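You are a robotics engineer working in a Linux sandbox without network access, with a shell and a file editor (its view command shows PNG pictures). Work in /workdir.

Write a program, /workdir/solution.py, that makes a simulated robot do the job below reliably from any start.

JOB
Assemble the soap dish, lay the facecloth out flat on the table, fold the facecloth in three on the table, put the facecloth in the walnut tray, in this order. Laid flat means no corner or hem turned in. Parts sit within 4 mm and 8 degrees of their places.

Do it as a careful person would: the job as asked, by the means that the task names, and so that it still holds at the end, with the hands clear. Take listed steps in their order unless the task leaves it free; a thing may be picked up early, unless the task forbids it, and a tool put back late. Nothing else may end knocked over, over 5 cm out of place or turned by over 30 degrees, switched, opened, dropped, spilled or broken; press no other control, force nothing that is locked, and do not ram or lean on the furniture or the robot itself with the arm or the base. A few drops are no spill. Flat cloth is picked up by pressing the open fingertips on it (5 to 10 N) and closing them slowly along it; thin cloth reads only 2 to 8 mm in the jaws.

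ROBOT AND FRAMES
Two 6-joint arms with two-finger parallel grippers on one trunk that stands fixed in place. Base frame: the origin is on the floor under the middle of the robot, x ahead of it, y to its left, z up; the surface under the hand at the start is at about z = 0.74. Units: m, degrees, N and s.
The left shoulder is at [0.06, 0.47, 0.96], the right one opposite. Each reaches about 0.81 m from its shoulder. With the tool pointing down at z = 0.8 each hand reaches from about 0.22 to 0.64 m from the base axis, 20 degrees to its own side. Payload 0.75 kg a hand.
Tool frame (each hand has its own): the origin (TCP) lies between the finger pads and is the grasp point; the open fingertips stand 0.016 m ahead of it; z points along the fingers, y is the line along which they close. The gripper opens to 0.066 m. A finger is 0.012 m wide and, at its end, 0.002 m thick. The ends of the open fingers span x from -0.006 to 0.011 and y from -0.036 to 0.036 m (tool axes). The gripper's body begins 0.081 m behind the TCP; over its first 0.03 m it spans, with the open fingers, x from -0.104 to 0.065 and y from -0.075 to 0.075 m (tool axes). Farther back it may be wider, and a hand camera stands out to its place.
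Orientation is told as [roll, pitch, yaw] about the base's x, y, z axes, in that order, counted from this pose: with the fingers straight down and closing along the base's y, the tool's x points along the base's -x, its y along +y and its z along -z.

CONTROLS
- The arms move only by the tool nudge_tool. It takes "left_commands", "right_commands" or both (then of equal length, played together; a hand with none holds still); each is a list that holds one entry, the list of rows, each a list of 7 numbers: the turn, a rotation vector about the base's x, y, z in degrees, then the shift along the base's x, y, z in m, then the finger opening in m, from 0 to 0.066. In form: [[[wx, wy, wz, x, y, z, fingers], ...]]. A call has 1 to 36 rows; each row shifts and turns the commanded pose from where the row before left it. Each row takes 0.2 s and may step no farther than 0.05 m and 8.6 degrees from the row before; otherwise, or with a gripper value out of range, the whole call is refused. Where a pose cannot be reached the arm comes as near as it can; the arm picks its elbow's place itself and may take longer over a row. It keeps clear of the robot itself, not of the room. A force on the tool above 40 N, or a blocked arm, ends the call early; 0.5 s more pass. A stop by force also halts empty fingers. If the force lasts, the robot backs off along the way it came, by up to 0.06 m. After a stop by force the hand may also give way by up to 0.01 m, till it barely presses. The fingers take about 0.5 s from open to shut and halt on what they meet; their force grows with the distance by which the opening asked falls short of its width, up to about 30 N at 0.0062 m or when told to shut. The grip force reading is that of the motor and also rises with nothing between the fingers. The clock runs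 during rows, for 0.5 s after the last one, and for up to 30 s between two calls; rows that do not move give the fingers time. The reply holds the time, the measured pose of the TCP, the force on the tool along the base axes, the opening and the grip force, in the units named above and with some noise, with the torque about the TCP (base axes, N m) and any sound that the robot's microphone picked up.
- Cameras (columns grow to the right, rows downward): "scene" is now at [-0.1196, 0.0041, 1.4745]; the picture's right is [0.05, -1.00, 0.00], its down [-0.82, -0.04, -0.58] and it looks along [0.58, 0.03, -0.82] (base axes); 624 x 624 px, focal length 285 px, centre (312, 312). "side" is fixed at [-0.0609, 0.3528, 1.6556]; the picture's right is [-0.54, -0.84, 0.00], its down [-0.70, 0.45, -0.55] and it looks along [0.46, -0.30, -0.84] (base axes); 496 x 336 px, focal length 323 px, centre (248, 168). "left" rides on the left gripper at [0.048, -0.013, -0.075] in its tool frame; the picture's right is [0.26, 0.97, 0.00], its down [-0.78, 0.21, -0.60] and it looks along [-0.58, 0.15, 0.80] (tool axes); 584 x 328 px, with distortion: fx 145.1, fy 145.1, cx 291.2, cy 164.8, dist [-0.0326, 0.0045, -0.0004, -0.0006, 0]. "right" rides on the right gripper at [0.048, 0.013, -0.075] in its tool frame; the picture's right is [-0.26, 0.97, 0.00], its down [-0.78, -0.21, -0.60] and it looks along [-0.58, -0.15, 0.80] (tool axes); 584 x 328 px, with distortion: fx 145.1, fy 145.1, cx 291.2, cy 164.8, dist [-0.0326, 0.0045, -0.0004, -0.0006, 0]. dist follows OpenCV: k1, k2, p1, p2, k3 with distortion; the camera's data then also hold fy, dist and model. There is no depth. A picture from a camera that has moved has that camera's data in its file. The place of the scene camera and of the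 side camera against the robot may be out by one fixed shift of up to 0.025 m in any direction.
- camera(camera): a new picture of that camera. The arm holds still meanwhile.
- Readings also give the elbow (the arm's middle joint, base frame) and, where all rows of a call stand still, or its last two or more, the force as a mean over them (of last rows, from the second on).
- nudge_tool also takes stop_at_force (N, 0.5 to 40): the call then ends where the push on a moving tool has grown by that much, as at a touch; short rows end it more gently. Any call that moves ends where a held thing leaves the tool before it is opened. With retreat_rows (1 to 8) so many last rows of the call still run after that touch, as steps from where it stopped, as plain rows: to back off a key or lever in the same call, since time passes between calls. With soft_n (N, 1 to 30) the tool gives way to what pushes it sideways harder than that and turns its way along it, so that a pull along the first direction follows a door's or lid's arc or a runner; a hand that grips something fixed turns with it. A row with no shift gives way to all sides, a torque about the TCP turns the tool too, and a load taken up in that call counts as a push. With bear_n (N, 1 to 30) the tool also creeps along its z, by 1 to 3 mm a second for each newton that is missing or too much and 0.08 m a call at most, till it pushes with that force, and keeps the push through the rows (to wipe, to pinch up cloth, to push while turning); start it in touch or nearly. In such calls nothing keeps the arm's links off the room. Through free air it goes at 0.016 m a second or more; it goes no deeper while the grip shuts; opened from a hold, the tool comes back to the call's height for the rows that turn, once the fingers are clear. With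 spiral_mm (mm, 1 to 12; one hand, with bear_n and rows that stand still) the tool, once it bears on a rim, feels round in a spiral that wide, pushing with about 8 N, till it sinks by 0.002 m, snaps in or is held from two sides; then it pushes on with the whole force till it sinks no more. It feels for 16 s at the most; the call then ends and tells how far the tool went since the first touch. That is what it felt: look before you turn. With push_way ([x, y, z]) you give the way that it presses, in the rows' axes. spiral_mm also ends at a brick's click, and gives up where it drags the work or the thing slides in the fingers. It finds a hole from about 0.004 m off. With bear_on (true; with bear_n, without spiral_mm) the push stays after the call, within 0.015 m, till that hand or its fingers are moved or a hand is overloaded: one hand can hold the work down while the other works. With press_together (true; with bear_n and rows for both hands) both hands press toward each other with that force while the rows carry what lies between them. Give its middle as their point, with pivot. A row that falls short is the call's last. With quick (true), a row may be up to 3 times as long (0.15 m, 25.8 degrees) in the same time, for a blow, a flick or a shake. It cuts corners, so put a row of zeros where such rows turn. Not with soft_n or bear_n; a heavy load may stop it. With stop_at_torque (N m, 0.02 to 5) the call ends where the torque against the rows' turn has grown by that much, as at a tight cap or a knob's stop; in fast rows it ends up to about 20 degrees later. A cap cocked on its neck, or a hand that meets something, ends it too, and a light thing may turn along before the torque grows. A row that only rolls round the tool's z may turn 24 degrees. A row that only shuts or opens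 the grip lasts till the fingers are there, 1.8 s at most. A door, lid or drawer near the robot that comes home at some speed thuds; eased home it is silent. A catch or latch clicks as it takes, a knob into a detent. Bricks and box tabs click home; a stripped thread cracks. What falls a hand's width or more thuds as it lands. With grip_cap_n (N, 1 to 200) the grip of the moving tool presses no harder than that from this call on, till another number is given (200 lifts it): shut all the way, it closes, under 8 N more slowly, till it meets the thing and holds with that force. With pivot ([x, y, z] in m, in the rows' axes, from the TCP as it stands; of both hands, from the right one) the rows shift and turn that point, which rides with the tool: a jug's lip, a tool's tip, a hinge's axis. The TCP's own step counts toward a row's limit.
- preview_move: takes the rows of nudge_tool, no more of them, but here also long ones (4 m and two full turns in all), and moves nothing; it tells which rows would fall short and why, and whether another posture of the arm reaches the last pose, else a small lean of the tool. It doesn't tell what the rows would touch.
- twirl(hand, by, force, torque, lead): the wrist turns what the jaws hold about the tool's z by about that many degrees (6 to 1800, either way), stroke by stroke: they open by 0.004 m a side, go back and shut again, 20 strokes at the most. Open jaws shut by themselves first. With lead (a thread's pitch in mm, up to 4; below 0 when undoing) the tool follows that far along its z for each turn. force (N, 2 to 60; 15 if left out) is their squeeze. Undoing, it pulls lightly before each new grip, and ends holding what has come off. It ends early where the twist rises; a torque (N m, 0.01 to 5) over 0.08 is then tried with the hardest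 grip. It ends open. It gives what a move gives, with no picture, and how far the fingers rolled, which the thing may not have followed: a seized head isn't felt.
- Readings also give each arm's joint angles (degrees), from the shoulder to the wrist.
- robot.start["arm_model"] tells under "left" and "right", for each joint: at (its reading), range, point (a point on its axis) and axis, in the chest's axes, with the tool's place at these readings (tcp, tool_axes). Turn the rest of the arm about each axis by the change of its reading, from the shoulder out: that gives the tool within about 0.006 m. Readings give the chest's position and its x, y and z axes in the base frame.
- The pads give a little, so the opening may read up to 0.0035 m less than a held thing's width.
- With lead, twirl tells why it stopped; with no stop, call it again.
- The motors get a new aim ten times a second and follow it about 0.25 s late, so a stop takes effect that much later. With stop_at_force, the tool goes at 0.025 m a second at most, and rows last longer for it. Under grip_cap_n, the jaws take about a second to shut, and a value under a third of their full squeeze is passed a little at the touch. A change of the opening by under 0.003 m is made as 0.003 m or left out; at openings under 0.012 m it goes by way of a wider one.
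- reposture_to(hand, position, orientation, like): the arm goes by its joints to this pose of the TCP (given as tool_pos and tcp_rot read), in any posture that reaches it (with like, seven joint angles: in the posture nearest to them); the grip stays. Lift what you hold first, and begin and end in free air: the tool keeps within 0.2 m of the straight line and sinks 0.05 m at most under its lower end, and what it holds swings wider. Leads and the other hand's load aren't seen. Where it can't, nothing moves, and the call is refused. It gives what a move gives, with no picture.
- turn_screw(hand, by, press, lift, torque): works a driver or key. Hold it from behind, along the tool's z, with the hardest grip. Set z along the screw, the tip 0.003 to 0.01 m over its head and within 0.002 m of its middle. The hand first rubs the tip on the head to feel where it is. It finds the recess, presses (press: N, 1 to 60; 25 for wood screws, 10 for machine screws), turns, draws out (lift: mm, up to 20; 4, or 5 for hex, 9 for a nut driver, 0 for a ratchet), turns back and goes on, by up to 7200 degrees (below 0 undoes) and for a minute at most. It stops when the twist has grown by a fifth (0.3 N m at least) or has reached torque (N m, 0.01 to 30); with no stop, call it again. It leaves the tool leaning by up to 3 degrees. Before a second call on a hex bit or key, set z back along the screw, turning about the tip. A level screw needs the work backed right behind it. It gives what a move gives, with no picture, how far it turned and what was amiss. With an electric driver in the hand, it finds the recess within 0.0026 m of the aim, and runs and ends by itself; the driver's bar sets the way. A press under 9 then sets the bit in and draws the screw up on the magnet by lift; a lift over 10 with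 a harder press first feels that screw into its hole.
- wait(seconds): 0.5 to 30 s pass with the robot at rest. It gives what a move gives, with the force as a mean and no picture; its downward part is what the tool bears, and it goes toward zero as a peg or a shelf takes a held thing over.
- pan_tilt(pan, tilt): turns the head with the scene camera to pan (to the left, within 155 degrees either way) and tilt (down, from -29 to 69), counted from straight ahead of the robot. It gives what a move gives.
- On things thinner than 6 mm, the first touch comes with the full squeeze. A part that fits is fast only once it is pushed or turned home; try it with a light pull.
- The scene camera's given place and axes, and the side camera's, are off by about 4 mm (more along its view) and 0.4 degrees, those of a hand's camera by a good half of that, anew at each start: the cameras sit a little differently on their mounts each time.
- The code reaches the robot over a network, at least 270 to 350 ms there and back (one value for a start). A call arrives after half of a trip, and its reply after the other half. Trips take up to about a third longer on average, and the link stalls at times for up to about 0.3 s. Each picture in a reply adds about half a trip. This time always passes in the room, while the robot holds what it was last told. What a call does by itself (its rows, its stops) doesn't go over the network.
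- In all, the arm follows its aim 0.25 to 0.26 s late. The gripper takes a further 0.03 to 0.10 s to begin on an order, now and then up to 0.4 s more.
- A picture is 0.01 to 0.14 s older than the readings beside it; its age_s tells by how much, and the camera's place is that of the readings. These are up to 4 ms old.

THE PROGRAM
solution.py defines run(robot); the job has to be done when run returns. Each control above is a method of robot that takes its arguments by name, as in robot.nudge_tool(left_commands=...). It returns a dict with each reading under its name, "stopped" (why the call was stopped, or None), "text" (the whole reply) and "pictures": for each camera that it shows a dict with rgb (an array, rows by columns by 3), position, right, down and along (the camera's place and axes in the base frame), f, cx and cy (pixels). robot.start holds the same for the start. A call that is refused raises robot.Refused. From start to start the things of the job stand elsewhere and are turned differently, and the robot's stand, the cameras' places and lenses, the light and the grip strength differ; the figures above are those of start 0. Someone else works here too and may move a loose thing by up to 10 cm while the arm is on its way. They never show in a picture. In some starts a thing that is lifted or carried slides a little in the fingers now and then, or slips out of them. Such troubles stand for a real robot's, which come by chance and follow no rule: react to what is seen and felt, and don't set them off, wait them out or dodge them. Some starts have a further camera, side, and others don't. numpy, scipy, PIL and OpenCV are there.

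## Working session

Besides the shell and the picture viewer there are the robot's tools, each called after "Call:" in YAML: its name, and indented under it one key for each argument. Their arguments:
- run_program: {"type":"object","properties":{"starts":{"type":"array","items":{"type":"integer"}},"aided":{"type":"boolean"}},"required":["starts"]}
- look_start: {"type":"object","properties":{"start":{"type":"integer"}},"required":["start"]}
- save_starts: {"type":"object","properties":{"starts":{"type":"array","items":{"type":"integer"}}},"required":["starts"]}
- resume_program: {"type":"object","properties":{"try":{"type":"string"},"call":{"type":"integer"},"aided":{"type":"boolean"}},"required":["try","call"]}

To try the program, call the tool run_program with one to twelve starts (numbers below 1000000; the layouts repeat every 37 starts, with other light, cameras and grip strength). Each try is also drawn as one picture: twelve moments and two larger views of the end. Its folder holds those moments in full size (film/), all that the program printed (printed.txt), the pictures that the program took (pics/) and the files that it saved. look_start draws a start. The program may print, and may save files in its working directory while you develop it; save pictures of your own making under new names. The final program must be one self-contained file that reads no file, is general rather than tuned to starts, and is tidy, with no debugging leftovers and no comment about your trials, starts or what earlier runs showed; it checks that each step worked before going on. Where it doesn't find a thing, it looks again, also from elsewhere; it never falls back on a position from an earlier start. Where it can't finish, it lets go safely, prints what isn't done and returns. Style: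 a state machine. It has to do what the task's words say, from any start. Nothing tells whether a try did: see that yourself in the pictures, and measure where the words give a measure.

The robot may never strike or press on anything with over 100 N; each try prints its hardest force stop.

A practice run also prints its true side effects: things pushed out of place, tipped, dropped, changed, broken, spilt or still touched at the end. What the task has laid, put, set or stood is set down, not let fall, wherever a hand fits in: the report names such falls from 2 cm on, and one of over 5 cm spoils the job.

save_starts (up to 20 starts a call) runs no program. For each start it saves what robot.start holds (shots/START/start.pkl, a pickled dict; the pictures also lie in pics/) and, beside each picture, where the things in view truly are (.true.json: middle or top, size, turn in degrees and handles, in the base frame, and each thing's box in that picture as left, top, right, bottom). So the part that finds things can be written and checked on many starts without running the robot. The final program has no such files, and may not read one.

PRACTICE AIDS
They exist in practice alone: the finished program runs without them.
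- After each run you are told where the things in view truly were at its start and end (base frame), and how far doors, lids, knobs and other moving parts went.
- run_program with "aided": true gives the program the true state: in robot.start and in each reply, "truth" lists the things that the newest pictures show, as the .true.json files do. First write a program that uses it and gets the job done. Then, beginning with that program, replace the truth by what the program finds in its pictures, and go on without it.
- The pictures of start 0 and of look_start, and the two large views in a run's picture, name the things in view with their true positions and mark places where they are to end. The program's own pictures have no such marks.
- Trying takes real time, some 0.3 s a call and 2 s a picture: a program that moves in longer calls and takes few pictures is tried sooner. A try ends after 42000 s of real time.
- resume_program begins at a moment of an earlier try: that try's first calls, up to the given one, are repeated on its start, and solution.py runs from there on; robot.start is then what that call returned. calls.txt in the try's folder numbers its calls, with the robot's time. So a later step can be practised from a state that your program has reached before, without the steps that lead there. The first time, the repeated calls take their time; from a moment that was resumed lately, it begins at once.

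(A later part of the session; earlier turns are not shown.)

```bash
cd /workdir && cat dev/i_job.py && cat dev/replay.py && cat runs/065_start409/printed.txt && ls runs/065_start409 && ls runs/065_start409/pics | wc -l
```

```text
from h_dish import *  # JOIN

# ---------------------------------------------------------------- the job as a state machine

STEPS = ("assemble the soap dish", "lay the facecloth flat", "fold it in three", "put it in the walnut tray")
CORNER_HANDS = ("left", "left", "right", "right")


def measures(corners, lengths, widths):
    """Whether a rectangle's left and right side lie in one range, and its far and near side in another."""
    return bool(corners) and all(low < side < high for side, (low, high) in zip(sides(corners), (lengths, widths) * 2))


class Job(DishWork, ClothWork):
    """Each state looks whether the step before it worked, acts on what it sees and names the next state."""
    MOST_VISITS = {"explore": 6, "assemble": 18, "flatten": 25, "fold_near": 8, "fold_far": 12, "put_away": 10,
                   "check": 10}

    def __init__(self, robot):
        super().__init__(robot)
        self.visits = dict.fromkeys(self.MOST_VISITS, 0)
        self.assembled = self.hung = False
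        self.cloth_steps = 0
        self.puts = dict.fromkeys(PARTS, 0)
        self.nearly_flat = 0
        self.corners = None
        self.share_open = 0.0
        self.doubtful = np.zeros((1, 2))        # corners by which the cloth is better not lifted next

    def left_to_do(self):
        return STEPS[:not self.assembled] + STEPS[1 + self.cloth_steps:]

    def run(self, state="explore"):
        while state != "finished":
            self.visits[state] += 1
            if self.visits[state] > self.MOST_VISITS[state]:
                raise GiveUp("too many attempts to " + state.replace("_", " "))
            try:
                state = getattr(self, state)()
            except (self.arms.robot.Refused, ValueError, cv2.error) as trouble:
                print("Beginning the step anew after:", trouble)
                self.free_hands()

    def free_hands(self):
        """Sets down whatever a hand still holds and takes both hands away."""
        for hand in HANDS:
            if self.arms.jaw[hand] == 0 and self.holds(hand):
                position, tool = self.arms.pose(hand)
                self.arms.go({hand: (at(position, LOW + FINGERTIP), tool)}, step=0.012, free=False, stop_at_force=12)
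        self.let_go(HANDS, OPEN)
        self.travel(ASIDE)

    def explore(self):
        return "assemble" if self.survey() else "explore"

    def in_place(self, name):
        """Whether a part sits well enough: at first better than asked, to allow for the error of seeing it."""
        settled = self.assembled or self.covering(name)
        return self.seated(name, 0.004 if settled else 0.003 + 0.0003 * min(self.puts[name] // 2, 3))

    def assemble(self):
        if not self.locate("dish"):
            return "explore"
        for name in ("rack", "soap"):
            if not (self.in_place(name) or self.locate(name)):
                return "explore"
            if not self.in_place(name):
                self.assembled = False
                if self.covering(name):
                    self.take_off_soap()
                else:
                    self.puts[name] += 1
                    self.put(name)
                return "assemble"
        self.assembled = True
        self.travel(ASIDE)
        return "finished" if self.cloth_steps == 3 else "flatten"

    def lies_flat(self, outline):
        """Whether the cloth, hung out and laid down, lies flat within reach; each near miss asks a little less."""
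        if not (self.hung and self.corners and self.room(outline.points).min() > 0
                and all(self.pinch_pose(hand, tip)[0] < 4 for hand, tip in zip(CORNER_HANDS, self.corners))):
            return False
        flaw = outline.flaw(self.corners)
        print("   flaw %.2f" % flaw)  # DEV
        self.nearly_flat += flaw < 2.5
        return flaw < 1 + 0.25 * max(self.nearly_flat - 2, 0)

    def flatten(self):
        self.cloth_steps = 0
        outline = self.look_at_cloth()
        if outline is None:
            return "flatten"
        self.corners = outline.rectangle(0)
        if self.lies_flat(outline):
            self.cloth_steps = 1
            return "fold_near"
        share = outline.area / (LONG * SHORT)
        cost, pair = self.best_pair(outline, self.doubtful)
        self.hung = cost < 5 and self.misses < 3
        if self.hung:
            print("   spread %.1f" % cost, *[t.place for t in pair.values()])  # DEV
            self.doubtful = self.spread(pair)
        else:
            self.loosen(outline, hang=not self.misses and share < min(self.share_open + 0.05, 0.45))
        self.share_open = share
        return "flatten"

    def fold_near(self):
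        near_left, far_left, far_right, near_right = self.corners
        self.fold((near_left, near_right), (far_left, far_right), 0.645, TABLE + 0.006)
        return "fold_far"

    def fold_far(self):
        outline = self.look_at_cloth()
        corners = outline and outline.rectangle(0)
        if not corners:
            return "flatten"
        near_left, far_left, far_right, near_right = corners
        if not measures(corners, (0.6 * LONG, 0.73 * LONG), (SHORT - 0.02, SHORT + 0.02)):
            self.doubtful = np.array([near_left.place, near_right.place])
            return "flatten"
        self.fold((far_left, far_right), (near_left, near_right), 0.965, TABLE + 0.014)
        return "put_away"

    def put_away(self):
        outline = self.look_at_cloth(TABLE + STRIP_THICKNESS)
        if outline is None or not outline.folded_in_three():
            return "fold_far"
        self.cloth_steps = 2
        return "check" if self.stow(outline.strip()[0]) else "flatten"

    def check(self):
        outline = self.look_at_cloth(TRAY_FLOOR + STRIP_THICKNESS)
        if outline is None or not outline.folded_in_three(0.015):
            return "flatten"
        if self.things["walnut tray"].distance(outline.points).max() > 0.008:
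            return "check" if self.stow(outline.strip()[0]) else "flatten"
        if self.slipped and self.visits["check"] < 4:
            return "flatten"
        self.cloth_steps = 3
        return "assemble"


def run(robot):
    job = Job(robot)
    try:
        job.run()
        print("The job is done.")
    except GiveUp as reason:
        job.free_hands()
        print("Stopped: %s. Not done: %s." % (reason, "; ".join(job.left_to_do())))
import sys,glob,json; sys.path.insert(0,'/workdir/dev')
from exp import *
def pic(f):
    p=json.load(open(f[:-4]+'.json')); p['rgb']=cv2.imread(f)[:,:,::-1].copy(); p['cam']=f[:-4].split('_')[-1]; return p
def station(run,cls=None):
    """job calibrated on the survey pictures of an unaided run"""
    cls=cls or Job
    fs=sorted(glob.glob('/workdir/runs/%s/pics/*.png'%run)); ps=[pic(f) for f in fs]
    given=pickle.load(open(sorted(glob.glob('/workdir/runs/033_start7/p02*.pkl'))[0],'rb'))['given']
    class R: start=load(0); Refused=Exception
    s=cls.__new__(cls); init=Eyes.__init__; Eyes.__init__=lambda e,arms:setattr(e,'arms',arms); s.__init__(R); Eyes.__init__=init
    first=[p for f,p in zip(fs,ps) if not f.split('/')[-1].startswith('000')]
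    v=View(first[0]); s.eyes.given_mounts=given; s.eyes.mounts=dict(given,scene=(v.eye,v.axes))
    k=[i for i,p in enumerate(first) if p['cam']=='scene'][1]
    views=[s.eyes.view(p['cam'],p) for p in first[:k]]
    for v in views: s.find_things(v)
    s.things,met=s.eyes.calibrate(views,s.things)
    return s,dict(zip([f.split('/')[-1][:-4] for f in fs],ps))
Stopped: too many attempts to assemble. Not done: assemble the soap dish; lay the facecloth flat; fold it in three; put it in the walnut tray.
calls.txt
film
film.png
pics
printed.txt
solution.py
480
```

```bash
cd /workdir && cat dev/a_motion.py dev/b_vision.py
```

```text
import copy
import functools

import cv2
import numpy as np
from scipy import ndimage, spatial
from scipy.spatial.transform import Rotation

HANDS = ("left", "right")
UP = np.array([0.0, 0.0, 1.0])

# ---------------------------------------------------------------- the arms

SHOULDER = {"left": np.array([0.06, 0.47, 0.96]), "right": np.array([0.06, -0.47, 0.96])}
UPPER_ARM, UPPER_ARM_BEND, FOREARM, TOOL_LENGTH = 0.30585, 11.227, 0.3, 0.1997
FINGERTIP = 0.016
OPEN = 0.066
JOINT_GIVE = np.array([0.40, 0.47, 0.24, 2.5, 1.15, 2.5])                # degrees per N m
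FRICTION_RISING = np.array([-0.25, -1.45, -1.4, -0.05, -0.25, -0.04])   # N m, refined on the way
FRICTION_FALLING = np.array([0.2, 2.6, 1.85, 0.05, 0.25, 0.02])


LOG = []  # DEV


def unit(v):
    v = np.asarray(v, float)
    return v / max(np.linalg.norm(v), 1e-12)


def heading(v):
    return float(np.degrees(np.arctan2(v[1], v[0])))


def way(degrees):
    return np.array([np.cos(np.radians(degrees)), np.sin(np.radians(degrees))])


def wrap(degrees, period=360.0):
    return (degrees + period / 2) % period - period / 2


def at(xy, z):
    return np.array([xy[0], xy[1], z], float)


def turn(vector):
    return Rotation.from_rotvec(vector, degrees=True).as_matrix()


def turn_between(start, end):
    return Rotation.from_matrix(end @ start.T).as_rotvec(degrees=True)


def rot_z(degrees):
    c, s = way(degrees)
    return np.array([[c, -s, 0], [s, c, 0], [0, 0, 1.0]])


def rot_y(degrees):
    c, s = way(degrees)
    return np.array([[c, 0, s], [0, 1.0, 0], [-s, 0, c]])


def pointing(yaw, lean=0.0, toward=0.0):
    """Tool axes with the fingers down, turned by yaw, their tips then leant toward a heading."""
    c, s = way(toward)
    return turn(lean * np.array([s, -c, 0.0])) @ rot_z(yaw) @ np.diag([-1.0, 1.0, -1.0])


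def forward(hand, q):
    """TCP place, tool axes, and each joint's axis and a point on it."""
    waist = rot_z(q[0])
    elbow = SHOULDER[hand] + UPPER_ARM * (waist @ rot_y(q[1] + UPPER_ARM_BEND))[:, 2]
    forearm = waist @ rot_y(q[1] + q[2])
    wrist = elbow + FOREARM * forearm[:, 2]
    rolled = forearm @ rot_z(q[3])
    tool = rolled @ rot_y(q[4]) @ rot_z(q[5])
    axes = np.array([UP, waist[:, 1], waist[:, 1], forearm[:, 2], rolled[:, 1], tool[:, 2]])
    points = np.array([SHOULDER[hand], SHOULDER[hand], elbow, wrist, wrist, wrist])
    return wrist + TOOL_LENGTH * tool[:, 2], tool, axes, points


def inverse(hand, position, tool):
    w = position - TOOL_LENGTH * tool[:, 2] - SHOULDER[hand]
    d = np.linalg.norm(w)
    slope = np.degrees(np.arctan2(np.hypot(w[0], w[1]), w[2]))
    above = np.degrees(np.arccos(np.clip((UPPER_ARM**2 + d * d - FOREARM**2) / (2 * UPPER_ARM * d), -1, 1)))
    below = np.degrees(np.arccos(np.clip((FOREARM**2 + d * d - UPPER_ARM**2) / (2 * FOREARM * d), -1, 1)))
    shoulder = slope - above - UPPER_ARM_BEND
    m = (rot_z(heading(w)) @ rot_y(slope + below)).T @ tool
    return np.array([heading(w), shoulder, slope + below - shoulder, heading(m[:2, 2]),
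                     np.degrees(np.arccos(np.clip(m[2, 2], -1, 1))), heading([-m[2, 0], m[2, 1]])])


def lean_of(tool):
    return float(np.degrees(np.arccos(np.clip(-tool[2, 2], -1, 1))))


def reachable(hand, position, tool):
    """Whether the joints keep clear of their limits; the shoulder comes nearer to its own once the tool leans far."""
    q = inverse(hand, position, tool)
    shoulder = np.interp(lean_of(tool), (28, 42), (60, 67))
    return -60 < q[1] < shoulder and 42 < q[2] < 160 and abs(q[3]) < 120 and 15 < q[4] < 116 and abs(q[5]) < 165


def reaching(hand, position, yaw, lean=0):
    """The most upright tool axes with this yaw that the arm can hold at a place."""
    outward = heading(position - SHOULDER[hand])
    for degrees in range(lean, 85):
        tool = pointing(yaw, degrees, outward)
        if reachable(hand, position, tool):
            return tool
    return pointing(yaw, 60, outward)


class Arms:
    """Moves both hands along paths, leading each joint by what its friction holds back."""

    def __init__(self, robot):
        self.robot = robot
        self.reply = robot.start
        self.offsets = {h: np.zeros(6) for h in HANDS}
        self.jaw = {h: 0.0 if self.reply[h + "_gripper_force"] > 8 else min(self.width(h), OPEN) for h in HANDS}
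        self.friction = {h: {1: FRICTION_RISING.copy(), -1: FRICTION_FALLING.copy()} for h in HANDS}

    def joints(self, hand):
        """The joint angles as the motors read them."""
        turned = Rotation.from_euler("xyz", self.reply[hand + "_tcp_rot"], degrees=True).as_matrix()
        return inverse(hand, np.array(self.reply[hand + "_tool_pos"], float), turned @ pointing(0))

    def pose(self, hand):
        return forward(hand, self.joints(hand) + self.offsets[hand])[:2]

    def position(self, hand):
        return self.pose(hand)[0]

    def tool(self, hand):
        return self.pose(hand)[1]

    def width(self, hand):
        return float(self.reply[hand + "_grip_width"])

    def torques(self, hand):
        _, _, axes, points = forward(hand, self.joints(hand))
        arm = np.cross(axes[:3], points[3] - points[:3]) @ np.array(self.reply[hand + "_force"], float)
        return np.r_[arm, axes[3:] @ np.array(self.reply[hand + "_wrist_torque"], float)]

    def send(self, rows, **options):
        count = max(len(r) for r in rows.values())
        rows = {h: [[float(x) for x in row] for row in r] + [[0.0] * 6 + [float(r[-1][6])]] * (count - len(r))
                for h, r in rows.items()}
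        for first in range(0, count, 36):
            part = {h: r[first:first + 36] for h, r in rows.items()}
            self.reply = self.robot.nudge_tool(**{h + "_commands": [r] for h, r in part.items()}, **options)
            self.jaw.update({h: r[-1][6] for h, r in part.items()})
            if self.reply["stopped"] or "out of reach" in self.reply["text"]:
                return False
        return True

    def wait(self, seconds):
        self.reply = self.robot.wait(seconds=seconds)

    def follow(self, paths, step=0.025, twist=6.0, jaw=None, settle=False, free=True, ease=1, **options):
        """paths: for each hand the same number of (position, tool axes), passed together."""
        poses = {h: [self.pose(h)] for h in paths}
        for goals in zip(*paths.values()):
            legs = {h: (poses[h][-1], p - poses[h][-1][0], turn_between(poses[h][-1][1], tool))
                    for h, (p, tool) in zip(paths, goals)}
            count = int(np.ceil(max(max(np.linalg.norm(shift) / step, np.linalg.norm(spin) / twist, 1e-6)
                                    for _, shift, spin in legs.values())))
            for h, ((p, tool), shift, spin) in legs.items():
                poses[h] += [(p + shift * k / count, turn(spin * k / count) @ tool) for k in range(1, count + 1)]
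        rows, runs = {}, {}
        for h in paths:
            rows[h], runs[h] = self.lead(h, poses[h])
        rows = self.within_limits(rows, ease)
        rows = {h: [list(s) + [self.jaw[h] if jaw is None else jaw] for s in r] for h, r in rows.items()}
        before = {h: (self.joints(h), self.torques(h)) for h in paths}  # DEV
        done = self.send(rows, **options)
        if settle:
            self.wait(0.5)
        for h in paths:  # DEV
            LOG.append(dict(hand=h, q0=before[h][0], t0=before[h][1], q1=self.joints(h), t1=self.torques(h), goal=inverse(h, *poses[h][-1]) - self.offsets[h], run=runs[h], settle=settle, rise=self.friction[h][1].copy(), fall=self.friction[h][-1].copy(), width=self.width(h)))  # DEV
        if done and free:
            for h in paths:
                torques = self.torques(h)
                for j in np.flatnonzero(np.abs(runs[h]) > (0.8 if settle else 3.0)):
                    known = self.friction[h][int(np.sign(runs[h][j]))]
                    known[j] += (0.8 if settle else 0.3) * np.clip(torques[j] - known[j], -0.6, 0.6)
        return done

    def lead(self, hand, poses):
        """Steps of the commanded pose that make the real one pass these poses; each joint's last run."""
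        lag = -JOINT_GIVE * self.torques(hand)
        rising, falling = (-JOINT_GIVE * self.friction[hand][s] for s in (1, -1))
        q = inverse(hand, *poses[0]) - self.offsets[hand]
        position, tool = forward(hand, q + lag)[:2]
        steps, run = [], np.zeros(6)
        for pose in poses[1:]:
            change = wrap(inverse(hand, *pose) - self.offsets[hand] - q)
            q = q + change
            run = np.where(run * change > 0, run + change, change)
            lag = np.clip(lag, falling, rising)
            lag = lag + (np.where(change > 0, rising, falling) - lag) * np.minimum(np.abs(change) / 0.25, 1.0)
            new_position, new_tool = forward(hand, q + lag)[:2]
            steps.append(np.r_[turn_between(tool, new_tool), new_position - position])
            position, tool = new_position, new_tool
        return steps, run

    @staticmethod
    def within_limits(rows, ease):
        cut = {h: [] for h in rows}
        for steps in zip(*rows.values()):
            count = int(max(max(np.linalg.norm(s[:3]) / 8.4, np.linalg.norm(s[3:]) / 0.048) for s in steps)) + ease
            for h, s in zip(rows, steps):
                cut[h] += [s / count] * count
        return cut

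    def go(self, goals, within=None, tries=3, **options):
        """Moves each hand to a (position, tool axes); with `within`, corrects till it is that near."""
        done = self.follow({h: [g] for h, g in goals.items()}, **options)
        for _ in range(tries if within and done else 0):
            off = {h: [g] for h, g in goals.items() if np.linalg.norm(self.position(h) - g[0]) > within}
            if not off:
                break
            self.follow(off)
        return done

    def jaws(self, hands, opening, rows=1, **options):
        return self.send({h: [[0.0] * 6 + [w] for w in np.linspace(self.jaw[h], opening, rows + 1)[1:]]
                          for h in hands}, **options)
from a_motion import *  # JOIN

# ---------------------------------------------------------------- pictures

TABLE = 0.74
FARTHEST = 0.72
MIDDLE, DEPTH = 0.4, 0.19       # things are looked for this near to this x, between the robot's deck and the leaflet
MIX = np.array([[1 / 3, 2, 0], [1 / 3, -2, 2], [1 / 3, 0, -2]], np.float32)


def shades(rgb):
    """Brightness, redness and yellowness on a log scale, where light and colour cast only add."""
    return np.log(np.asarray(rgb, np.float32) + 12) @ MIX


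class View:
    """A picture with its camera. The rows of `axes` are the picture's right, down and along."""

    def __init__(self, picture):
        self.rgb = np.asarray(picture["rgb"], np.float32)
        self.shades = shades(cv2.GaussianBlur(self.rgb, (0, 0), 0.6))
        self.eye = np.array(picture["position"], float)
        u, _, v = np.linalg.svd(np.array([picture["right"], picture["down"], picture["along"]], float))
        self.axes = u @ v
        self.lens = np.array([[picture["f"], 0, picture["cx"] - 0.5],
                              [0, picture.get("fy", picture["f"]), picture["cy"] - 0.5], [0, 0, 1]])
        self.dist = np.array(picture.get("dist", np.zeros(5)), float)
        self.clear = np.ones(self.rgb.shape[:2], np.float32)

    def posed(self, eye, axes):
        view = copy.copy(self)
        view.eye, view.axes = eye, axes
        return view

    def hide_fingers(self):
        """Marks the black fingers, which reach in from the lower edge of a hand camera's picture."""
        dark = (cv2.blur(self.rgb, (3, 3)).max(2) < 62).astype(np.uint8)
        bulk = cv2.morphologyEx(dark, cv2.MORPH_OPEN, np.ones((9, 9), np.uint8))
        labels = cv2.connectedComponents(bulk)[1]
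        fingers = np.isin(labels, labels[-12][labels[-12] > 0]).astype(np.uint8)
        for _ in range(14):
            fingers = cv2.dilate(fingers, np.ones((3, 3), np.uint8)) & dark
        self.clear = 1.0 - cv2.dilate(fingers, np.ones((7, 7), np.uint8)).astype(np.float32)

    def without(self, *things):
        """The same view with whatever lies behind these things hidden."""
        view = copy.copy(self)
        view.clear = self.clear.copy()
        for thing in things:
            rim = thing.shape.sides()[0]
            pixels = self.pixels(thing.foot + np.vstack([rim, rim + thing.shape.size[2] * UP]) @ thing.axes.T)
            hull = cv2.convexHull(np.int32(np.round(pixels)))
            cv2.polylines(cv2.fillConvexPoly(view.clear, hull, 0.0), [hull], True, 0.0, 3)
        return view

    def in_sight(self, thing):
        """The share of a thing's outline that nothing hides."""
        points, _, _, weights = thing.shape.outline((self.eye - thing.foot) @ thing.axes)
        clear = self.sample(self.clear, self.pixels(thing.foot + points @ thing.axes.T)[None])[0] > 0.99
        return weights[clear].sum() / weights.sum()

    def shows(self, thing):
        return self.sample(self.clear, self.pixels(np.c_[thing.corners(), [thing.foot[2]] * 4])[None]).sum() > 1.5

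    def wood(self):
        """The shades of the bare table top in this picture."""
        pixels = Plan((0.45, 0.0), 0.4, 0.008).pixels(self, TABLE)
        seen = self.sample(self.shades, pixels)[self.sample(self.clear, pixels) > 0.9]
        wood = seen[(seen[:, 0] > 4.6) & (seen[:, 2] > 0.15)]
        return np.median(wood, axis=0) if len(wood) > 50 else shades(WOOD)

    def pixels(self, points, eye=None, axes=None):
        d = (np.asarray(points, float) - (self.eye if eye is None else eye)) @ (self.axes if axes is None else axes).T
        depth = np.maximum(d[..., 2], 0.3 * np.hypot(d[..., 0], d[..., 1]) + 1e-9)
        x, y = d[..., 0] / depth, d[..., 1] / depth
        k1, k2, p1, p2, k3 = self.dist
        r2 = x * x + y * y
        gain = 1 + r2 * (k1 + r2 * (k2 + r2 * k3))
        x, y = x * gain + 2 * p1 * x * y + p2 * (r2 + 2 * x * x), y * gain + p1 * (r2 + 2 * y * y) + 2 * p2 * x * y
        return np.stack([self.lens[0, 0] * x + self.lens[0, 2], self.lens[1, 1] * y + self.lens[1, 2]], -1)

    def on_level(self, pixels, z):
        flat = cv2.undistortPoints(np.asarray(pixels, float).reshape(-1, 1, 2), self.lens, self.dist)[:, 0]
        rays = np.c_[flat, np.ones(len(flat))] @ self.axes
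        return self.eye + rays * ((z - self.eye[2]) / np.minimum(rays[:, 2:], -1e-3))

    def sample(self, image, pixels):
        pixels = np.asarray(pixels, np.float32)
        return cv2.remap(image, pixels[..., 0], pixels[..., 1], cv2.INTER_LINEAR, borderValue=0)


class Plan:
    """A square of the table seen from straight above: rows run along x, columns along y."""

    def __init__(self, centre, half, grain, yaw=0.0):
        self.centre, self.grain = np.array(centre[:2], float), grain
        self.middle = int(round(half / grain))
        self.turn = rot_z(yaw)[:2, :2]

    def places(self, cells):
        return self.centre + (np.asarray(cells, float) - self.middle) * self.grain @ self.turn.T
< truncated lines 335-343 >
...thing is looked for."""
        return np.abs(self.places(first + np.moveaxis(np.indices(shape), 0, -1))[..., 0] - MIDDLE) > DEPTH

    def pixels(self, view, z):
        grid = self.grid()
        return view.pixels(np.dstack([grid, np.full(grid.shape[:2], z)]))


# ---------------------------------------------------------------- rigid things

GREY, WOOD, WHITE, SHADOW = (130, 133, 138), (205, 170, 120), (232, 229, 225), (50, 48, 45)


class Shape:
    """A rounded box standing on its foot. `tell` weighs the shades so that the box is the higher."""

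    def __init__(self, size, colour, tell, corner, rounding=0.0, taper=0.0, grounds=(GREY, WOOD)):
        self.size, self.colour, self.tell = np.array(size), colour, np.array(tell, np.float32)
        self.corner, self.rounding, self.taper, self.grounds = corner, rounding, taper, grounds
        self.count = (self.size / 2 - corner) / 0.002

    def profile(self, colours, wood):
        """From the colours along lines across its outline, a value that falls where they leave it."""
        return colours / colours.max(1, keepdims=True) @ MIX @ self.tell

    def pattern(self, x, y, ground):
        inside = (np.abs(x) < self.size[0] / 2) & (np.abs(y) < self.size[1] / 2)
        return np.where(inside[..., None], self.colour, ground)

    def sides(self):
        """Points of the footprint's straight sides and their outward normals."""
        points, normals = [], []
        for k in (0, 1):
            run = self.size[1 - k] / 2 - self.corner
            along = np.linspace(-run, run, int(np.clip(round(self.count[1 - k]), 8, 30)))
            for sign in (-1, 1):
                points.append(np.outer(along, np.eye(3)[1 - k]) + sign * self.size[k] / 2 * np.eye(3)[k])
                normals.append(np.tile(sign * np.eye(3)[k], (len(along), 1)))
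        return np.vstack(points), np.vstack(normals)

    def outline(self, eye):
        """Points of the outline seen from `eye`, their tangents, outward normals and weights."""
        points, normals = self.sides()
        top = points + (self.size[2] - self.rounding) * UP - self.rounding * normals
        foot = points + self.rounding * UP - (self.rounding + self.taper) * normals
        tangents = np.cross(UP, normals)
        facing = np.einsum("ij,ij->i", np.cross(tangents, top - foot), eye - top) > 0
        core = np.where(facing[:, None], foot, top)
        across = np.cross(tangents, eye - core)
        across /= np.linalg.norm(across, axis=1, keepdims=True)
        return core + self.rounding * across, tangents, across, np.where(facing, 0.35, 1.0)


class Slats(Shape):
    """The rack: four slats on two cross bars."""
    WIDTH, PITCH = 0.010, 0.016

    def profile(self, colours, wood):
        _, red, yellow = np.moveaxis(np.log(colours) @ MIX - wood, -1, 0)
        bamboo = colours.mean(-1) * np.clip((yellow + 0.55) / 0.45, 0, 1)
        return bamboo / np.maximum(bamboo.max(1, keepdims=True), 0.5 * np.exp(wood[0]))

    def pattern(self, x, y, ground):
        inside = (np.abs(x) < self.size[0] / 2) & (np.abs(y) < self.size[1] / 2)
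        slat = np.abs(y % self.PITCH - self.PITCH / 2) < self.WIDTH / 2
        gap = 0.75 * np.array(SHADOW) + 0.25 * np.array(ground)
        return np.where(inside[..., None], np.where(slat[..., None], self.colour, gap), ground)

    def outline(self, eye):
        points, normals = [], []
        for middle in (np.arange(4) - 1.5) * self.PITCH:
            for sign in (-1, 1):
                for x in np.linspace(-0.048, 0.048, 14):
                    points.append([x, middle + sign * self.WIDTH / 2, self.size[2]])
                    normals.append([0, sign, 0])
                for y in (-0.002, 0, 0.002):
                    points.append([sign * self.size[0] / 2, middle + y, self.size[2]])
                    normals.append([sign, 0, 0])
        points, normals = np.array(points), np.array(normals, float)
        facing = np.einsum("ij,ij->i", normals, eye - points) > 0.004
        return points, np.cross(UP, normals), normals, np.where(facing, 0.15, 1.0) * (1 + 2 * np.abs(normals[:, 0]))


class Bar(Shape):
    """The soap, told by its pink alone."""

    def profile(self, colours, wood):
        return np.maximum(np.log(colours) @ MIX @ self.tell, -0.05)


class Fingertips:
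    """The edges of the open fingers near their tips, in the tool's axes."""

    @staticmethod
    def profile(colours, wood):
        return -(colours / colours.max(1, keepdims=True)).mean(-1)

    @staticmethod
    def outline(eye):
        far, near = np.array([-0.0006, 0.0324, 0.015]), np.array([0.0094, 0.0326, 0.015])
        lines = [(far, near, (0, 0, 1), np.linspace(0.3, 0.7, 4)),
                 (far, (-0.0122, 0.0355, -0.02), (-1, 0, 0), np.linspace(0.1, 0.8, 8)),
                 (near, (0.0112, 0.048, -0.004), (1, 0, 0), np.linspace(0.15, 0.8, 8))]
        rows = [(mirror * (start + share * (end - start)), mirror * unit(end - start), outward)
                for mirror in np.array([[1, 1, 1], [1, -1, 1]])
                for start, end, outward, shares in lines for share in shares]
        return *np.moveaxis(np.array(rows), 1, 0), np.ones(len(rows))


SHAPES = {
    "fingertips": Fingertips,
    "dish": Shape((0.1177, 0.0694, 0.0183), WHITE, (1.0, 0.0, -0.6), 0.012, 0.001, 0.002),
    "rack": Slats((0.105, 0.058, 0.0203), (215, 190, 130), (0.8, 0.0, 0.6), 0.0, grounds=(GREY, WOOD, WHITE)),
    "soap": Bar((0.0745, 0.0463, 0.024), (232, 170, 175), (0.0, 1.0, -0.6), 0.009, 0.0057),
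    "grey tray": Shape((0.150, 0.290, 0.013), GREY, (0.0, -0.4, -0.8), 0.02, 0.001, 0.003, (WOOD,)),
    "walnut tray": Shape((0.348, 0.188, 0.025), (110, 75, 58), (-0.5, 0.9, -0.5), 0.025, 0.002, 0.001, (WOOD,)),
}


class Thing:
    """A shape at a place: `foot` is the middle of its underside, `axes` its own axes as columns."""

    def __init__(self, name, foot, axes):
        self.name, self.shape = name, SHAPES[name]
        self.foot, self.axes = np.array(foot, float), axes

    @property
    def yaw(self):
        return wrap(heading(self.axes[:, 0]), 180)

    @property
    def tilt(self):
        return float(np.degrees(np.arccos(min(abs(self.axes[2, 2]), 1.0))))

    @property
    def top(self):
        return self.foot + self.shape.size[2] * self.axes[:, 2]

    def level(self, z):
        return Thing(self.name, at(self.foot, z), rot_z(self.yaw))

    def moved(self, by):
        """The thing moved by x, y, yaw and, if they are given, by z, roll and pitch."""
        x, y, yaw, z, roll, pitch = np.r_[by, np.zeros(6 - len(by))]
        return Thing(self.name, self.foot + [x, y, z], turn([roll, pitch, yaw]) @ self.axes)

    def within(self, origin, axes):
        """The same thing told in another frame."""
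        return Thing(self.name, (self.foot - origin) @ axes, axes.T @ self.axes)

    def out_of(self, origin, axes):
        return Thing(self.name, origin + axes @ self.foot, axes @ self.axes)

    def corners(self, margin=0.0):
        half = self.shape.size[:2] / 2 + margin
        return self.foot[:2] + (np.array([[1, 1], [-1, 1], [-1, -1], [1, -1]]) * half) @ self.axes[:2, :2].T

    def distance(self, places):
        """How far places on the table lie outside its footprint."""
        own = np.abs((np.asarray(places)[..., :2] - self.foot[:2]) @ self.axes[:2, :2])
        beyond = own - self.shape.size[:2] / 2 + self.shape.corner
        return np.linalg.norm(np.maximum(beyond, 0), axis=-1) + np.minimum(beyond.max(-1), 0) - self.shape.corner


def search(view, name, foot_z, centre, reach, yaws=range(-90, 90, 6)):
    """Best match of a shape's pattern within `reach` of a place: (likeness up to 1, Thing)."""
    shape = SHAPES[name]
    grain = 0.002 if shape.size[0] * shape.size[1] < 0.02 else 0.005
    half = np.round((shape.size[:2] / 2 + 5 * grain) / grain).astype(int)
    x, y = np.meshgrid(*[np.arange(-h, h + 1) * grain for h in half], indexing="ij")
    patterns = [shades(cv2.GaussianBlur(shape.pattern(x, y, g).astype(np.float32), (0, 0), 0.9)) for g in shape.grounds]
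    whole = Plan(centre, reach + np.linalg.norm(half) * grain, grain)
    pixels = whole.pixels(view, foot_z + 0.8 * shape.size[2])
    clear = view.sample(view.clear, pixels)[..., None]
    seen = view.sample(view.shades, pixels)
    filled = np.where((clear > 0.9) & (whole.grid()[..., :1] < FARTHEST), seen, shades(shape.grounds[0]))
    best = (-1.0, None)
    for yaw in yaws:
        plan = Plan(centre, whole.middle * grain, grain, yaw)
        spin = cv2.getRotationMatrix2D((whole.middle,) * 2, -yaw, 1.0)
        image = cv2.warpAffine(filled, spin, filled.shape[:2], borderMode=cv2.BORDER_REPLICATE)
        span = int(reach / grain)
        low = whole.middle - span - half
        image = image[low[0]:image.shape[0] - low[0], low[1]:image.shape[1] - low[1]]
        mean = cv2.blur(image, tuple(2 * half[::-1] + 1))
        spread = np.sqrt(np.maximum(cv2.blur(image * image, tuple(2 * half[::-1] + 1)) - mean * mean, 0).sum(2))
        spread = spread[half[0]:-half[0], half[1]:-half[1]]
        off_table = plan.beyond(low + half, spread.shape)
        for pattern in patterns:
            contrast = np.sqrt(pattern.var((0, 1)).sum())
            likeness = cv2.matchTemplate(image, pattern, cv2.TM_CCOEFF_NORMED)
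            likeness *= np.minimum(spread / (0.6 * contrast), 1)
            hue = (mean[half[0]:-half[0], half[1]:-half[1]] - pattern.mean((0, 1)))[..., 1:]
            likeness -= np.maximum(np.linalg.norm(hue, axis=2) - 0.35, 0) + off_table
            cell = np.unravel_index(np.argmax(likeness), likeness.shape)
            if likeness[cell] > best[0]:
                best = (float(likeness[cell]), Thing(name, at(plan.places(low + half + cell), foot_z), rot_z(yaw)))
    return best


def search_tray(view, name, centre, reach):
    """Where a tray's footprint covers most of its colour, with bare table round it: (likeness, Thing)."""
    size, grain = SHAPES[name].size, 0.005
    plan = Plan(centre, reach + 0.23, grain)
    pixels = plan.pixels(view, TABLE + 0.7 * size[2])
    light, red, yellow = np.moveaxis(view.sample(view.shades, pixels) - view.wood, -1, 0)
    if name == "walnut tray":
        tray, other = (light < -0.25) & (red > 0.08) & (red - yellow > 0.15), (light > -0.22) & (red > -0.7)
    else:
        tray, other = (yellow < -0.27) & (light > -0.75) & (red > -0.7), (yellow > -0.2) & (light > -1.0)
    seen = (view.sample(view.clear, pixels) > 0.9) & (plan.grid()[..., 0] < FARTHEST)
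    votes = (tray.astype(np.float32) - other) * seen
    best = (-1.0, None)
    for yaw in range(-90, 90, 3):
        outside = (np.abs(Plan((0, 0), 0.23, grain, -yaw).grid()) - size[:2] / 2).max(-1)
        inner, ring = outside < 0, (outside >= 0) & (outside < 0.025)
        pattern = np.float32(0.65 * inner / inner.sum() - 0.35 * ring / ring.sum())
        likeness = cv2.matchTemplate(votes, pattern, cv2.TM_CCORR)
        likeness -= plan.beyond(len(inner) // 2, likeness.shape)
        cell = np.array(np.unravel_index(np.argmax(likeness), likeness.shape))
        if likeness.max() > best[0]:
            best = (float(likeness.max()), Thing(name, at(plan.places(cell + len(inner) // 2), TABLE), rot_z(yaw)))
    return best


def find_edges(view, thing, span):
    """Where the picture has an edge within `span` pixels of each point of a thing's outline.

    Returns the points (in the thing's axes), the edges' pixels, their normals and their weights."""
    points, tangents, outward, weights = thing.shape.outline((view.eye - thing.foot) @ thing.axes)
    place = lambda p: view.pixels(thing.foot + p @ thing.axes.T)
    pixels = place(points)
    along = place(points + 0.001 * tangents) - pixels
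    normals = along[:, ::-1] * [1, -1] / np.maximum(np.linalg.norm(along, axis=1, keepdims=True), 1e-9)
    normals *= np.where(np.einsum("ij,ij->i", normals, place(points + 0.001 * outward) - pixels) < 0, -1, 1)[:, None]
    offsets = np.arange(-span - 1.5, span + 1.51, 0.5)
    lines = pixels[:, None] + offsets[:, None] * normals[:, None]
    side = normals[:, None, ::-1] * [1, -1]
    colours = 12 + sum(view.sample(view.rgb, lines + k * side) for k in (-1, 0, 1)) / 3
    profile = thing.shape.profile(colours, view.wood)
    fall = profile[:, :-4] - profile[:, 4:]
    offsets = offsets[2:-2]
    peak = 1 + np.argmax((fall * np.exp(-0.5 * (offsets / span) ** 2))[:, 1:-1], axis=1)
    rows = np.arange(len(peak))
    before, height, after = (fall[rows, peak + k] for k in (-1, 0, 1))
    shift = offsets[peak] + 0.25 * np.clip((after - before) / np.maximum(2 * height - before - after, 1e-6), -2, 2)
    clear = view.sample(view.clear, lines)[rows, peak + 2] * view.sample(view.clear, pixels[:, None])[:, 0] > 0.99
    weights = weights * np.clip(height / 0.15, 0, 1) * (height > 0.05)
    keep = clear & (weights > 0)
    return points[keep], (pixels + shift[:, None] * normals)[keep], normals[keep], weights[keep]


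def fit(model, spread, spans=(8, 5, 3, 2), known=None):
    """Fits numbers, each 0 give or take its `spread`, so that outlines meet the pictures' edges.

    model(numbers) gives a list of (view, eye, camera axes, thing); `known` edges of theirs are met first.
    Returns the numbers and, for each of that list, its edges and the share of its outline that met them."""
    spread = np.asarray(spread, float)
    numbers = np.zeros(len(spread))

    def misses(x):
        return [np.einsum("ij,ij->i", view.pixels(t.foot + points @ t.axes.T, eye, axes) - pixels, normals)
                for (view, eye, axes, t), (points, pixels, normals, _) in zip(model(x * spread), edges)]

    for span, edges in [(s, known) for s in (60, 20, 6) if known] + [(s, None) for s in spans]:
        edges = edges or [find_edges(view.posed(eye, axes), t, span) for view, eye, axes, t in model(numbers * spread)]
        weights = np.concatenate([e[3] for e in edges])
        now = np.concatenate(misses(numbers))
        slopes = np.stack([np.concatenate(misses(numbers + 1e-3 * e)) - now for e in np.eye(len(spread))], 1) / 1e-3
        change = np.zeros(len(spread))
        for scale in np.geomspace(span, span / 3, 6):
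            trust = 0.5 * weights / (1 + ((now + slopes @ change) / scale) ** 2) ** 2
            normal = slopes.T @ (slopes * trust[:, None]) + np.eye(len(spread))
            change = -np.linalg.solve(normal, slopes.T @ (trust * now) + numbers)
        numbers = numbers + change
    shares = [float(edge[3][np.abs(miss) < 1.0].sum() / t.shape.outline((eye - t.foot) @ t.axes)[3].sum())
              for (_, eye, _, t), miss, edge in zip(model(numbers * spread), misses(numbers), edges)]
    return numbers * spread, edges, shares


def refine(view, thing, spread=(0.006, 0.006, 5.0), spans=(6, 4, 2)):
    """Fits a thing to a picture: (share of its outline that was met, Thing, edges)."""
    by, edges, shares = fit(lambda x: [(view, view.eye, view.axes, thing.moved(x))], spread, spans)
    return shares[0], thing.moved(by), edges[0]
```

```bash
cd /workdir && cat dev/c_eyes.py dev/d_cloth.py dev/e_base.py
```

```text
from b_vision import *  # JOIN

# ---------------------------------------------------------------- the cameras and the arms' errors

PARTS = ("dish", "rack", "soap")
TRAYS = ("grey tray", "walnut tray")
TRAY_FLOOR = TABLE + 0.006
ASIDE = {h: (SHOULDER[h] + [0.2, side * 0.22, 0.09], pointing(side * 20)) for h, side in zip(HANDS, (1, -1))}
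JOINT_SPREAD = [1.5, 0.8, 1.0, 3.0, 2.0, 3.0]
MOUNT_SPREAD = {"scene": [0.015] * 3 + [0.4] * 3, "left": [0.0004] * 3 + [0.23] * 3, "right": [0.0004] * 3 + [0.23] * 3}


def viewpoint(hand, target, distance, yaw, lean=0.0, toward=180.0):
    """A pose from which the hand's camera sees `target` clear of the fingers, as near as the arm gets."""
    for _ in range(40):
        tool = pointing(yaw, lean, toward)
        position = target - tool @ [0.048 - 0.1 * distance, 0.0, distance - 0.075]
        if reachable(hand, position, tool):
            break
        outward = lean * way(toward) + 3 * way(heading(target - SHOULDER[hand]))
        lean, toward = np.linalg.norm(outward), heading(outward)
    return position, tool


def camera_pose(view, mounts, offsets):
    eye, axes = mounts[view.camera]
    if view.camera not in HANDS:
        return eye, axes
    position, tool = forward(view.camera, view.joints + offsets[view.camera])[:2]
    return position + tool @ eye, axes @ tool.T


def nudged(pose, by):
    return pose[0] + by[:3], pose[1] @ turn(by[3:])


class Eyes:
    """Takes pictures and gives each the place that its camera truly had."""

    def __init__(self, arms):
        self.arms = arms
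        views = {camera: View(arms.robot.start["pictures"][camera]) for camera in MOUNT_SPREAD}
        self.mounts = {"scene": (views["scene"].eye, views["scene"].axes)}
        self.given_mounts = {}
        for hand in HANDS:
            position, tool = arms.pose(hand)
            self.given_mounts[hand] = self.mounts[hand] = ((views[hand].eye - position) @ tool, views[hand].axes @ tool)

    def look(self, camera):
        return self.view(camera, self.arms.robot.camera(camera=camera)["pictures"][camera])

    def view(self, camera, picture):
        view = View(picture)
        view.camera = camera
        if camera in HANDS:
            eye, axes = self.given_mounts[camera]
            tool = view.axes.T @ axes
            view.joints = inverse(camera, view.eye - tool @ eye, tool)
            view.hide_fingers()
        view.eye, view.axes = camera_pose(view, self.mounts, self.arms.offsets)
        return view

    def measure_mount(self, hand, views):
        """Finds a hand camera's true place on its tool from where it sees the open fingertips."""
        eye, axes = self.given_mounts[hand]
        tips = Thing("fingertips", np.zeros(3), np.eye(3))
        bare = [copy.copy(view) for view in views]
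        for view in bare:
            view.clear = np.ones_like(view.clear)
        shift, _, shares = fit(lambda x: [(v, eye + x, axes, tips) for v in bare], [0.003] * 3, (12, 8, 5, 3, 2))
        self.mount_dev = (shift, shares)  # DEV
        if max(shares) > 0.5:
            self.mounts[hand] = (eye + shift, axes)

    def calibrate(self, views, things):
        """Finds the errors of both arms and of the scene camera with which all pictures show the same things.

        Returns the things where they truly are, and for each camera how much of them it met."""
        for hand in HANDS:
            self.measure_mount(hand, [view for view in views if view.camera == hand])
        seen = []
        for view in views:
            view.eye, view.axes = camera_pose(view, self.mounts, self.arms.offsets)
            for thing in filter(view.shows, things.values()):
                found = find(view, thing.name, thing.foot, 0.08)
                if found:
                    found = found.moved([0, 0, 180 * (found.axes[:, 0] @ thing.axes[:, 0] < 0)])
                    share, _, edges = refine_from_afar(view, found)
                    if share > 0.35:
                        seen.append((view, thing.name, edges))
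        spread = np.r_[JOINT_SPREAD * 2, np.ravel(list(MOUNT_SPREAD.values())), [0.05, 0.05, 10.0] * len(things),
                       ([0.0003] * 3 + [0.06] * 3) * len(views)]

        def unpack(x):
            joints, mounts, moves, plays = np.split(x, np.cumsum([12, 18, 3 * len(things)]))
            return ({c: nudged(self.mounts[c], by) for c, by in zip(MOUNT_SPREAD, mounts.reshape(-1, 6))},
                    dict(zip(HANDS, joints.reshape(-1, 6))),
                    {n: things[n].moved(by) for n, by in zip(things, moves.reshape(-1, 3))}, plays.reshape(-1, 6))

        def model(x):
            mounts, offsets, placed, plays = unpack(x)
            poses = {view: nudged(camera_pose(view, mounts, offsets), play) for view, play in zip(views, plays)}
            return [(view, *poses[view], placed[name]) for view, name, _ in seen]

        if not seen:
            return things, dict.fromkeys(MOUNT_SPREAD, 0.0)
        numbers, _, shares = fit(model, spread, (3, 2), [edges for _, _, edges in seen])
        self.mounts, self.arms.offsets, placed, _ = unpack(numbers)
        self.shares = [(views.index(v), n[:4], round(s, 2)) for (v, n, _), s in zip(seen, shares)]  # DEV
        return placed, {c: sum(s for (view, _, _), s in zip(seen, shares) if view.camera == c) for c in MOUNT_SPREAD}


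def refine_from_afar(view, thing):
    """Fits a thing to a picture whose camera may not be quite where it is thought to be."""
    tilts = [0.008, 4.0, 4.0] if view.camera in HANDS else [0.012, 0.4, 0.4]
    return refine(view, thing, [0.01, 0.01, 4.0] + tilts, (8, 6, 4, 2))


def find(view, name, centre, reach, foot_z=TRAY_FLOOR, sure=0.72):
    """Roughly where a picture shows a thing, judged by its colours and by its outline, or None."""
    if name in TRAYS:
        likeness, thing = search_tray(view, name, centre, reach)
        return thing if likeness > 0.4 else None
    likeness, thing = search(view, name, foot_z, centre, reach)
    return thing if thing and likeness + 0.5 * refine_from_afar(view, thing)[0] > sure else None
from c_eyes import *  # JOIN

# ---------------------------------------------------------------- the cloth in a picture

LONG, SHORT = 0.32, 0.28
CLOTH_TOP = TABLE + 0.003


def cross(a, b):
    return a[..., 0] * b[..., 1] - a[..., 1] * b[..., 0]


def between(a, b, share):
    return a + share * (b - a)


class Tip:
    """A point of the cloth's outline where it turns: its place, its angle and the heading into the cloth."""

    def __init__(self, place, angle, inward, blunt=0.0, thickness=0.0):
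        self.place, self.angle, self.inward, self.blunt, self.thickness = place, angle, inward, blunt, thickness

    def moved_to(self, place):
        return Tip(place, self.angle, self.inward, self.blunt, self.thickness)

    def doubt(self):
        """Under 1 for what looks like a flat corner of the cloth."""
        return ((self.angle - 92) / 14) ** 2 + (max(self.blunt - 0.004, 0) / 0.003) ** 2


class Outline:
    """The cloth's outline on a level, as points STEP apart that run round it against the clock."""
    STEP = 0.002

    def __init__(self, view, points):
        self.view = view
        if cross(points, np.roll(points, -1, 0)).sum() < 0:
            points = points[::-1]
        points = np.vstack([points, points[:1]])
        run = np.r_[0, np.cumsum(np.linalg.norm(np.diff(points, axis=0), axis=1))]
        self.points = np.stack([np.interp(np.arange(0, run[-1], self.STEP), run, p) for p in points.T], 1)
        self.area = cross(self.points, np.roll(self.points, -1, 0)).sum() / 2

    def stretch(self, first, last):
        return self.points[np.arange(first, last + 1) % len(self.points)]

    def tips(self):
        ahead, back = (np.roll(self.points, k, 0) - self.points for k in (-12, 12))
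        angles = np.degrees(np.arctan2(cross(ahead, back), (ahead * back).sum(1))) % 360
        tips = []
        for i in np.flatnonzero((angles == ndimage.minimum_filter1d(angles, 21, mode="wrap")) & (angles < 150)):
            lines = []
            for side in (self.stretch(i + 3, i + 17), self.stretch(i - 17, i - 3)):
                along = np.linalg.svd(side - side.mean(0))[2][0]
                lines.append((side.mean(0), along * np.sign(along @ (side.mean(0) - self.points[i]))))
            (p, u), (q, v) = lines
            angle = np.degrees(np.arctan2(cross(u, v), u @ v)) % 360
            meet = p + u * cross(q - p, v) / max(cross(u, v), 0.1)
            blunt = np.linalg.norm(self.stretch(i - 5, i + 5) - meet, axis=1).min()
            place = meet if blunt < 0.006 else self.points[i]
            tips.append(Tip(place, angle, heading(u) + angle / 2, blunt))
        return tips

    def rectangle(self, along):
        """Its four sharpest tips, if it fills them: near left, far left, far right, near right along a heading."""
        tips = sorted(sorted(self.tips(), key=Tip.doubt)[:4], key=lambda t: (along - t.inward) % 360)
        if len(tips) < 4:
            return None
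        corners = np.array([t.place for t in tips])
        spanned = cross(corners[2] - corners[0], corners[1] - corners[3]) / 2
        return tips if abs(self.area / max(spanned, 1e-6) - 1) < 0.08 else None

    def unevenness(self, corners):
        """The strongest light or shade between four corners, as a ridge or a rolled hem makes it."""
        near_left, far_left, far_right, near_right = (tip.place for tip in corners)
        u, w = (share[..., None] for share in np.meshgrid(*[np.linspace(0.05, 0.95, 64)] * 2))
        places = between(between(near_left, far_left, u), between(near_right, far_right, u), w)
        light = self.view.sample(self.view.shades, self.view.pixels(np.dstack([places, CLOTH_TOP + 0 * u])))[..., 0]
        terms = np.dstack([u**i * w**j for i in range(3) for j in range(3 - i)])
        trend = terms @ np.linalg.lstsq(terms.reshape(-1, 6), light.ravel(), rcond=None)[0]
        return np.abs(cv2.GaussianBlur(light - trend, (0, 0), 1.5)).max()

    def flaw(self, corners):
        """Under 1 if the cloth lies flat between these corners. A rolled far hem looks shorter, wider and shaded."""
        left, far, right, near = sides(corners)
        return max((LONG + 0.003 - min(left, right)) / 0.005, (max(left, right) - LONG) / 0.02,
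                   (SHORT - 0.005 - min(far, near)) / 0.008, (max(far, near) - SHORT + 0.001) / 0.004,
                   max(tip.doubt() for tip in corners) / 1.5, (self.unevenness(corners) - 0.05) / 0.04)

    def strip(self):
        """The middles of both ends of the smallest box round it, and that box's length and width."""
        a, b, c, d = cv2.boxPoints(cv2.minAreaRect(np.float32(self.points * 1000))).astype(float) / 1000
        ends = max(((a + b) / 2, (c + d) / 2), ((b + c) / 2, (d + a) / 2), key=lambda e: np.linalg.norm(e[0] - e[1]))
        return ends, *sorted((np.linalg.norm(a - b), np.linalg.norm(b - c)), reverse=True)

    def folded_in_three(self, slack=0.0):
        _, length, width = self.strip()
        return (abs(length - SHORT - 0.005) < 0.022 + slack and 0.3 * LONG < width < 0.42 * LONG + slack
                and self.area > (0.85 - 2 * slack) * length * width)


def sides(tips):
    """The lengths of a rectangle's left, far, right and near side."""
    corners = np.array([t.place for t in tips])
    return np.linalg.norm(np.roll(corners, -1, 0) - corners, axis=1)


def greenness(view):
    """Near 0 on the table and on blue, under 0.2 on grey or white, but about 0.6 on the cloth."""
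    light = cv2.GaussianBlur(view.rgb, (0, 0), 0.5) / np.exp(view.wood @ np.linalg.inv(MIX)).astype(np.float32)
    red, green, blue = np.moveaxis(light, -1, 0)
    return (green - red) / np.maximum(green, 0.2) * (blue < 2.1 * green)


def find_cloth(view, z=CLOTH_TOP):
    """The Outline of the largest patch of the cloth's colour on the table, or None."""
    green = greenness(view)
    x, y, _ = view.on_level(np.indices(green.shape)[::-1].reshape(2, -1).T, z).T.reshape(3, *green.shape)
    labels, count = ndimage.label((green > 0.38) & (x > 0.1) & (x < FARTHEST + 0.1) & (np.abs(y) < 0.8))
    sizes = np.bincount(labels.ravel())[1:]
    if not count or sizes.max() < 200:
        return None
    near = cv2.dilate(np.uint8(labels == 1 + np.argmax(sizes)), np.ones((7, 7), np.uint8))
    fine = cv2.resize(green * near, None, fx=4, fy=4, interpolation=cv2.INTER_CUBIC) > 0.25
    cells = max(cv2.findContours(np.uint8(fine), cv2.RETR_EXTERNAL, cv2.CHAIN_APPROX_NONE)[0], key=len)[:, 0]
    pixels = ndimage.gaussian_filter1d((cells + 0.5) / 4 - 0.5, 2.0, axis=0, mode="wrap")
    return Outline(view, view.on_level(pixels, z)[:, :2])


def find_leaflet(view):
    """The places on the table that the white leaflet at the back stands on or hides."""
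    plan = Plan((0.7, 0.0), 0.7, 0.01)
    light, red, yellow = np.moveaxis(view.sample(view.shades, plan.pixels(view, TABLE)) - view.wood, -1, 0)
    grid = plan.grid()
    white = (light > -0.15) & (yellow < -0.3) & (red > -0.7)
    labels, count = ndimage.label(white & (np.abs(grid[..., 0] - 0.75) < 0.2))
    sizes = np.bincount(labels.ravel())[1:]
    return grid[np.isin(labels, 1 + np.flatnonzero(sizes > 30))] if count else np.zeros((0, 2))
from d_cloth import *  # JOIN

# ---------------------------------------------------------------- finding the things on the table


class GiveUp(Exception):
    """The job can't be taken further."""


class Station:
    """The arms, the cameras and what is known of the things on the table."""

    def __init__(self, robot):
        self.arms = Arms(robot)
        self.eyes = Eyes(self.arms)
        self.things = {}
        self.leaflet = np.zeros((0, 2))

    def travel(self, goals, **options):
        """A move through free air, taken up again more slowly if it was stopped."""
        for step in (0.03, 0.02, 0.012):
            if self.arms.go(goals, step=step, **options):
                return True
        return False

    def find_things(self, view):
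        """Adds the things that a picture shows and that aren't known yet."""
        for name in ("soap", "dish", "rack") + TRAYS:
            near = [t.foot for t in self.things.values() if "walnut tray" not in (name, t.name)]
            if name not in self.things:
                thing = find(view, name, *((near[0], 0.28) if near else ((MIDDLE, 0.0), 0.65)))
                if thing:
                    self.things[name] = thing

    def look_round(self):
        """Finds things with the scene camera, and those that it misses with the hands' cameras."""
        self.travel(ASIDE, jaw=OPEN)
        scene = self.eyes.look("scene")
        self.find_things(scene)
        for hand, target in (("left", (0.28, 0.24)), ("right", (0.36, -0.36)), ("left", (0.3, 0.05))):
            if len(self.things) < len(PARTS + TRAYS):
                self.travel({**ASIDE, hand: viewpoint(hand, at(target, TABLE), 0.3, 0, 15)})
                self.find_things(self.eyes.look(hand))
        return scene

    def track(self, view, name):
        """Follows a tray that has been moved, and what is in it; whether it has."""
        known = self.things[name]
        share, found, _ = refine(view, search_tray(view, name, known.foot, 0.25)[1], (0.01, 0.01, 4.0), (8, 6, 4, 2))
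        shift = max(np.linalg.norm(found.foot - known.foot), 0.003 * abs(wrap(found.yaw - known.yaw, 180)))
        if shift < 0.008 or share < max(refine(view, known, (0.002, 0.002, 0.5), (3, 2))[0] + 0.1, 0.33):
            return False
        print("   moved:", name, known.foot, found.foot)  # DEV
        found = found.moved([0, 0, 180 * (found.axes[:, 0] @ known.axes[:, 0] < 0)])
        for other, thing in self.things.items():
            if other == name or known.distance(thing.foot) < 0:
                self.things[other] = thing.within(known.foot, known.axes).out_of(found.foot, found.axes)
        return True

    def tour(self):
        """Pictures of both trays from each hand, for the calibration."""
        grey, walnut = (self.things[name].foot for name in TRAYS)
        views = []
        for poses in ({"left": (grey, 0.28, -5, 12), "right": (walnut, 0.36, 0, 22)},
                      {"left": (grey, 0.22, -35, 15, 90), "right": (walnut, 0.30, -65, 10, -60)},
                      {"left": (walnut, 0.48, 0, 35, -90)}, {"right": (grey, 0.36, 0, 30, 90)}):
            self.travel({**ASIDE, **{hand: viewpoint(hand, *pose) for hand, pose in poses.items()}})
            views += [self.eyes.look(hand) for hand in poses]
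        return views

    def survey(self):
        """Finds all rigid things and calibrates the arms and cameras on them; whether that worked."""
        self.things = {}
        scene = self.look_round()
        if len(self.things) < len(PARTS + TRAYS):
            return False
        views = self.tour()
        self.travel(ASIDE)
        later = self.eyes.look("scene")
        for name, thing in self.things.items():
            before, after = (find(view, name, thing.foot, 0.12) for view in (scene, later))
            if before and (after is None or np.linalg.norm(before.foot - after.foot) > 0.008):
                print("   moved:", name)  # DEV
                return False
        self.things, met = self.eyes.calibrate([scene] + views, self.things)
        print("   met", {k: round(v, 1) for k, v in met.items()})  # DEV
        return min(met.values()) > 1.5
```

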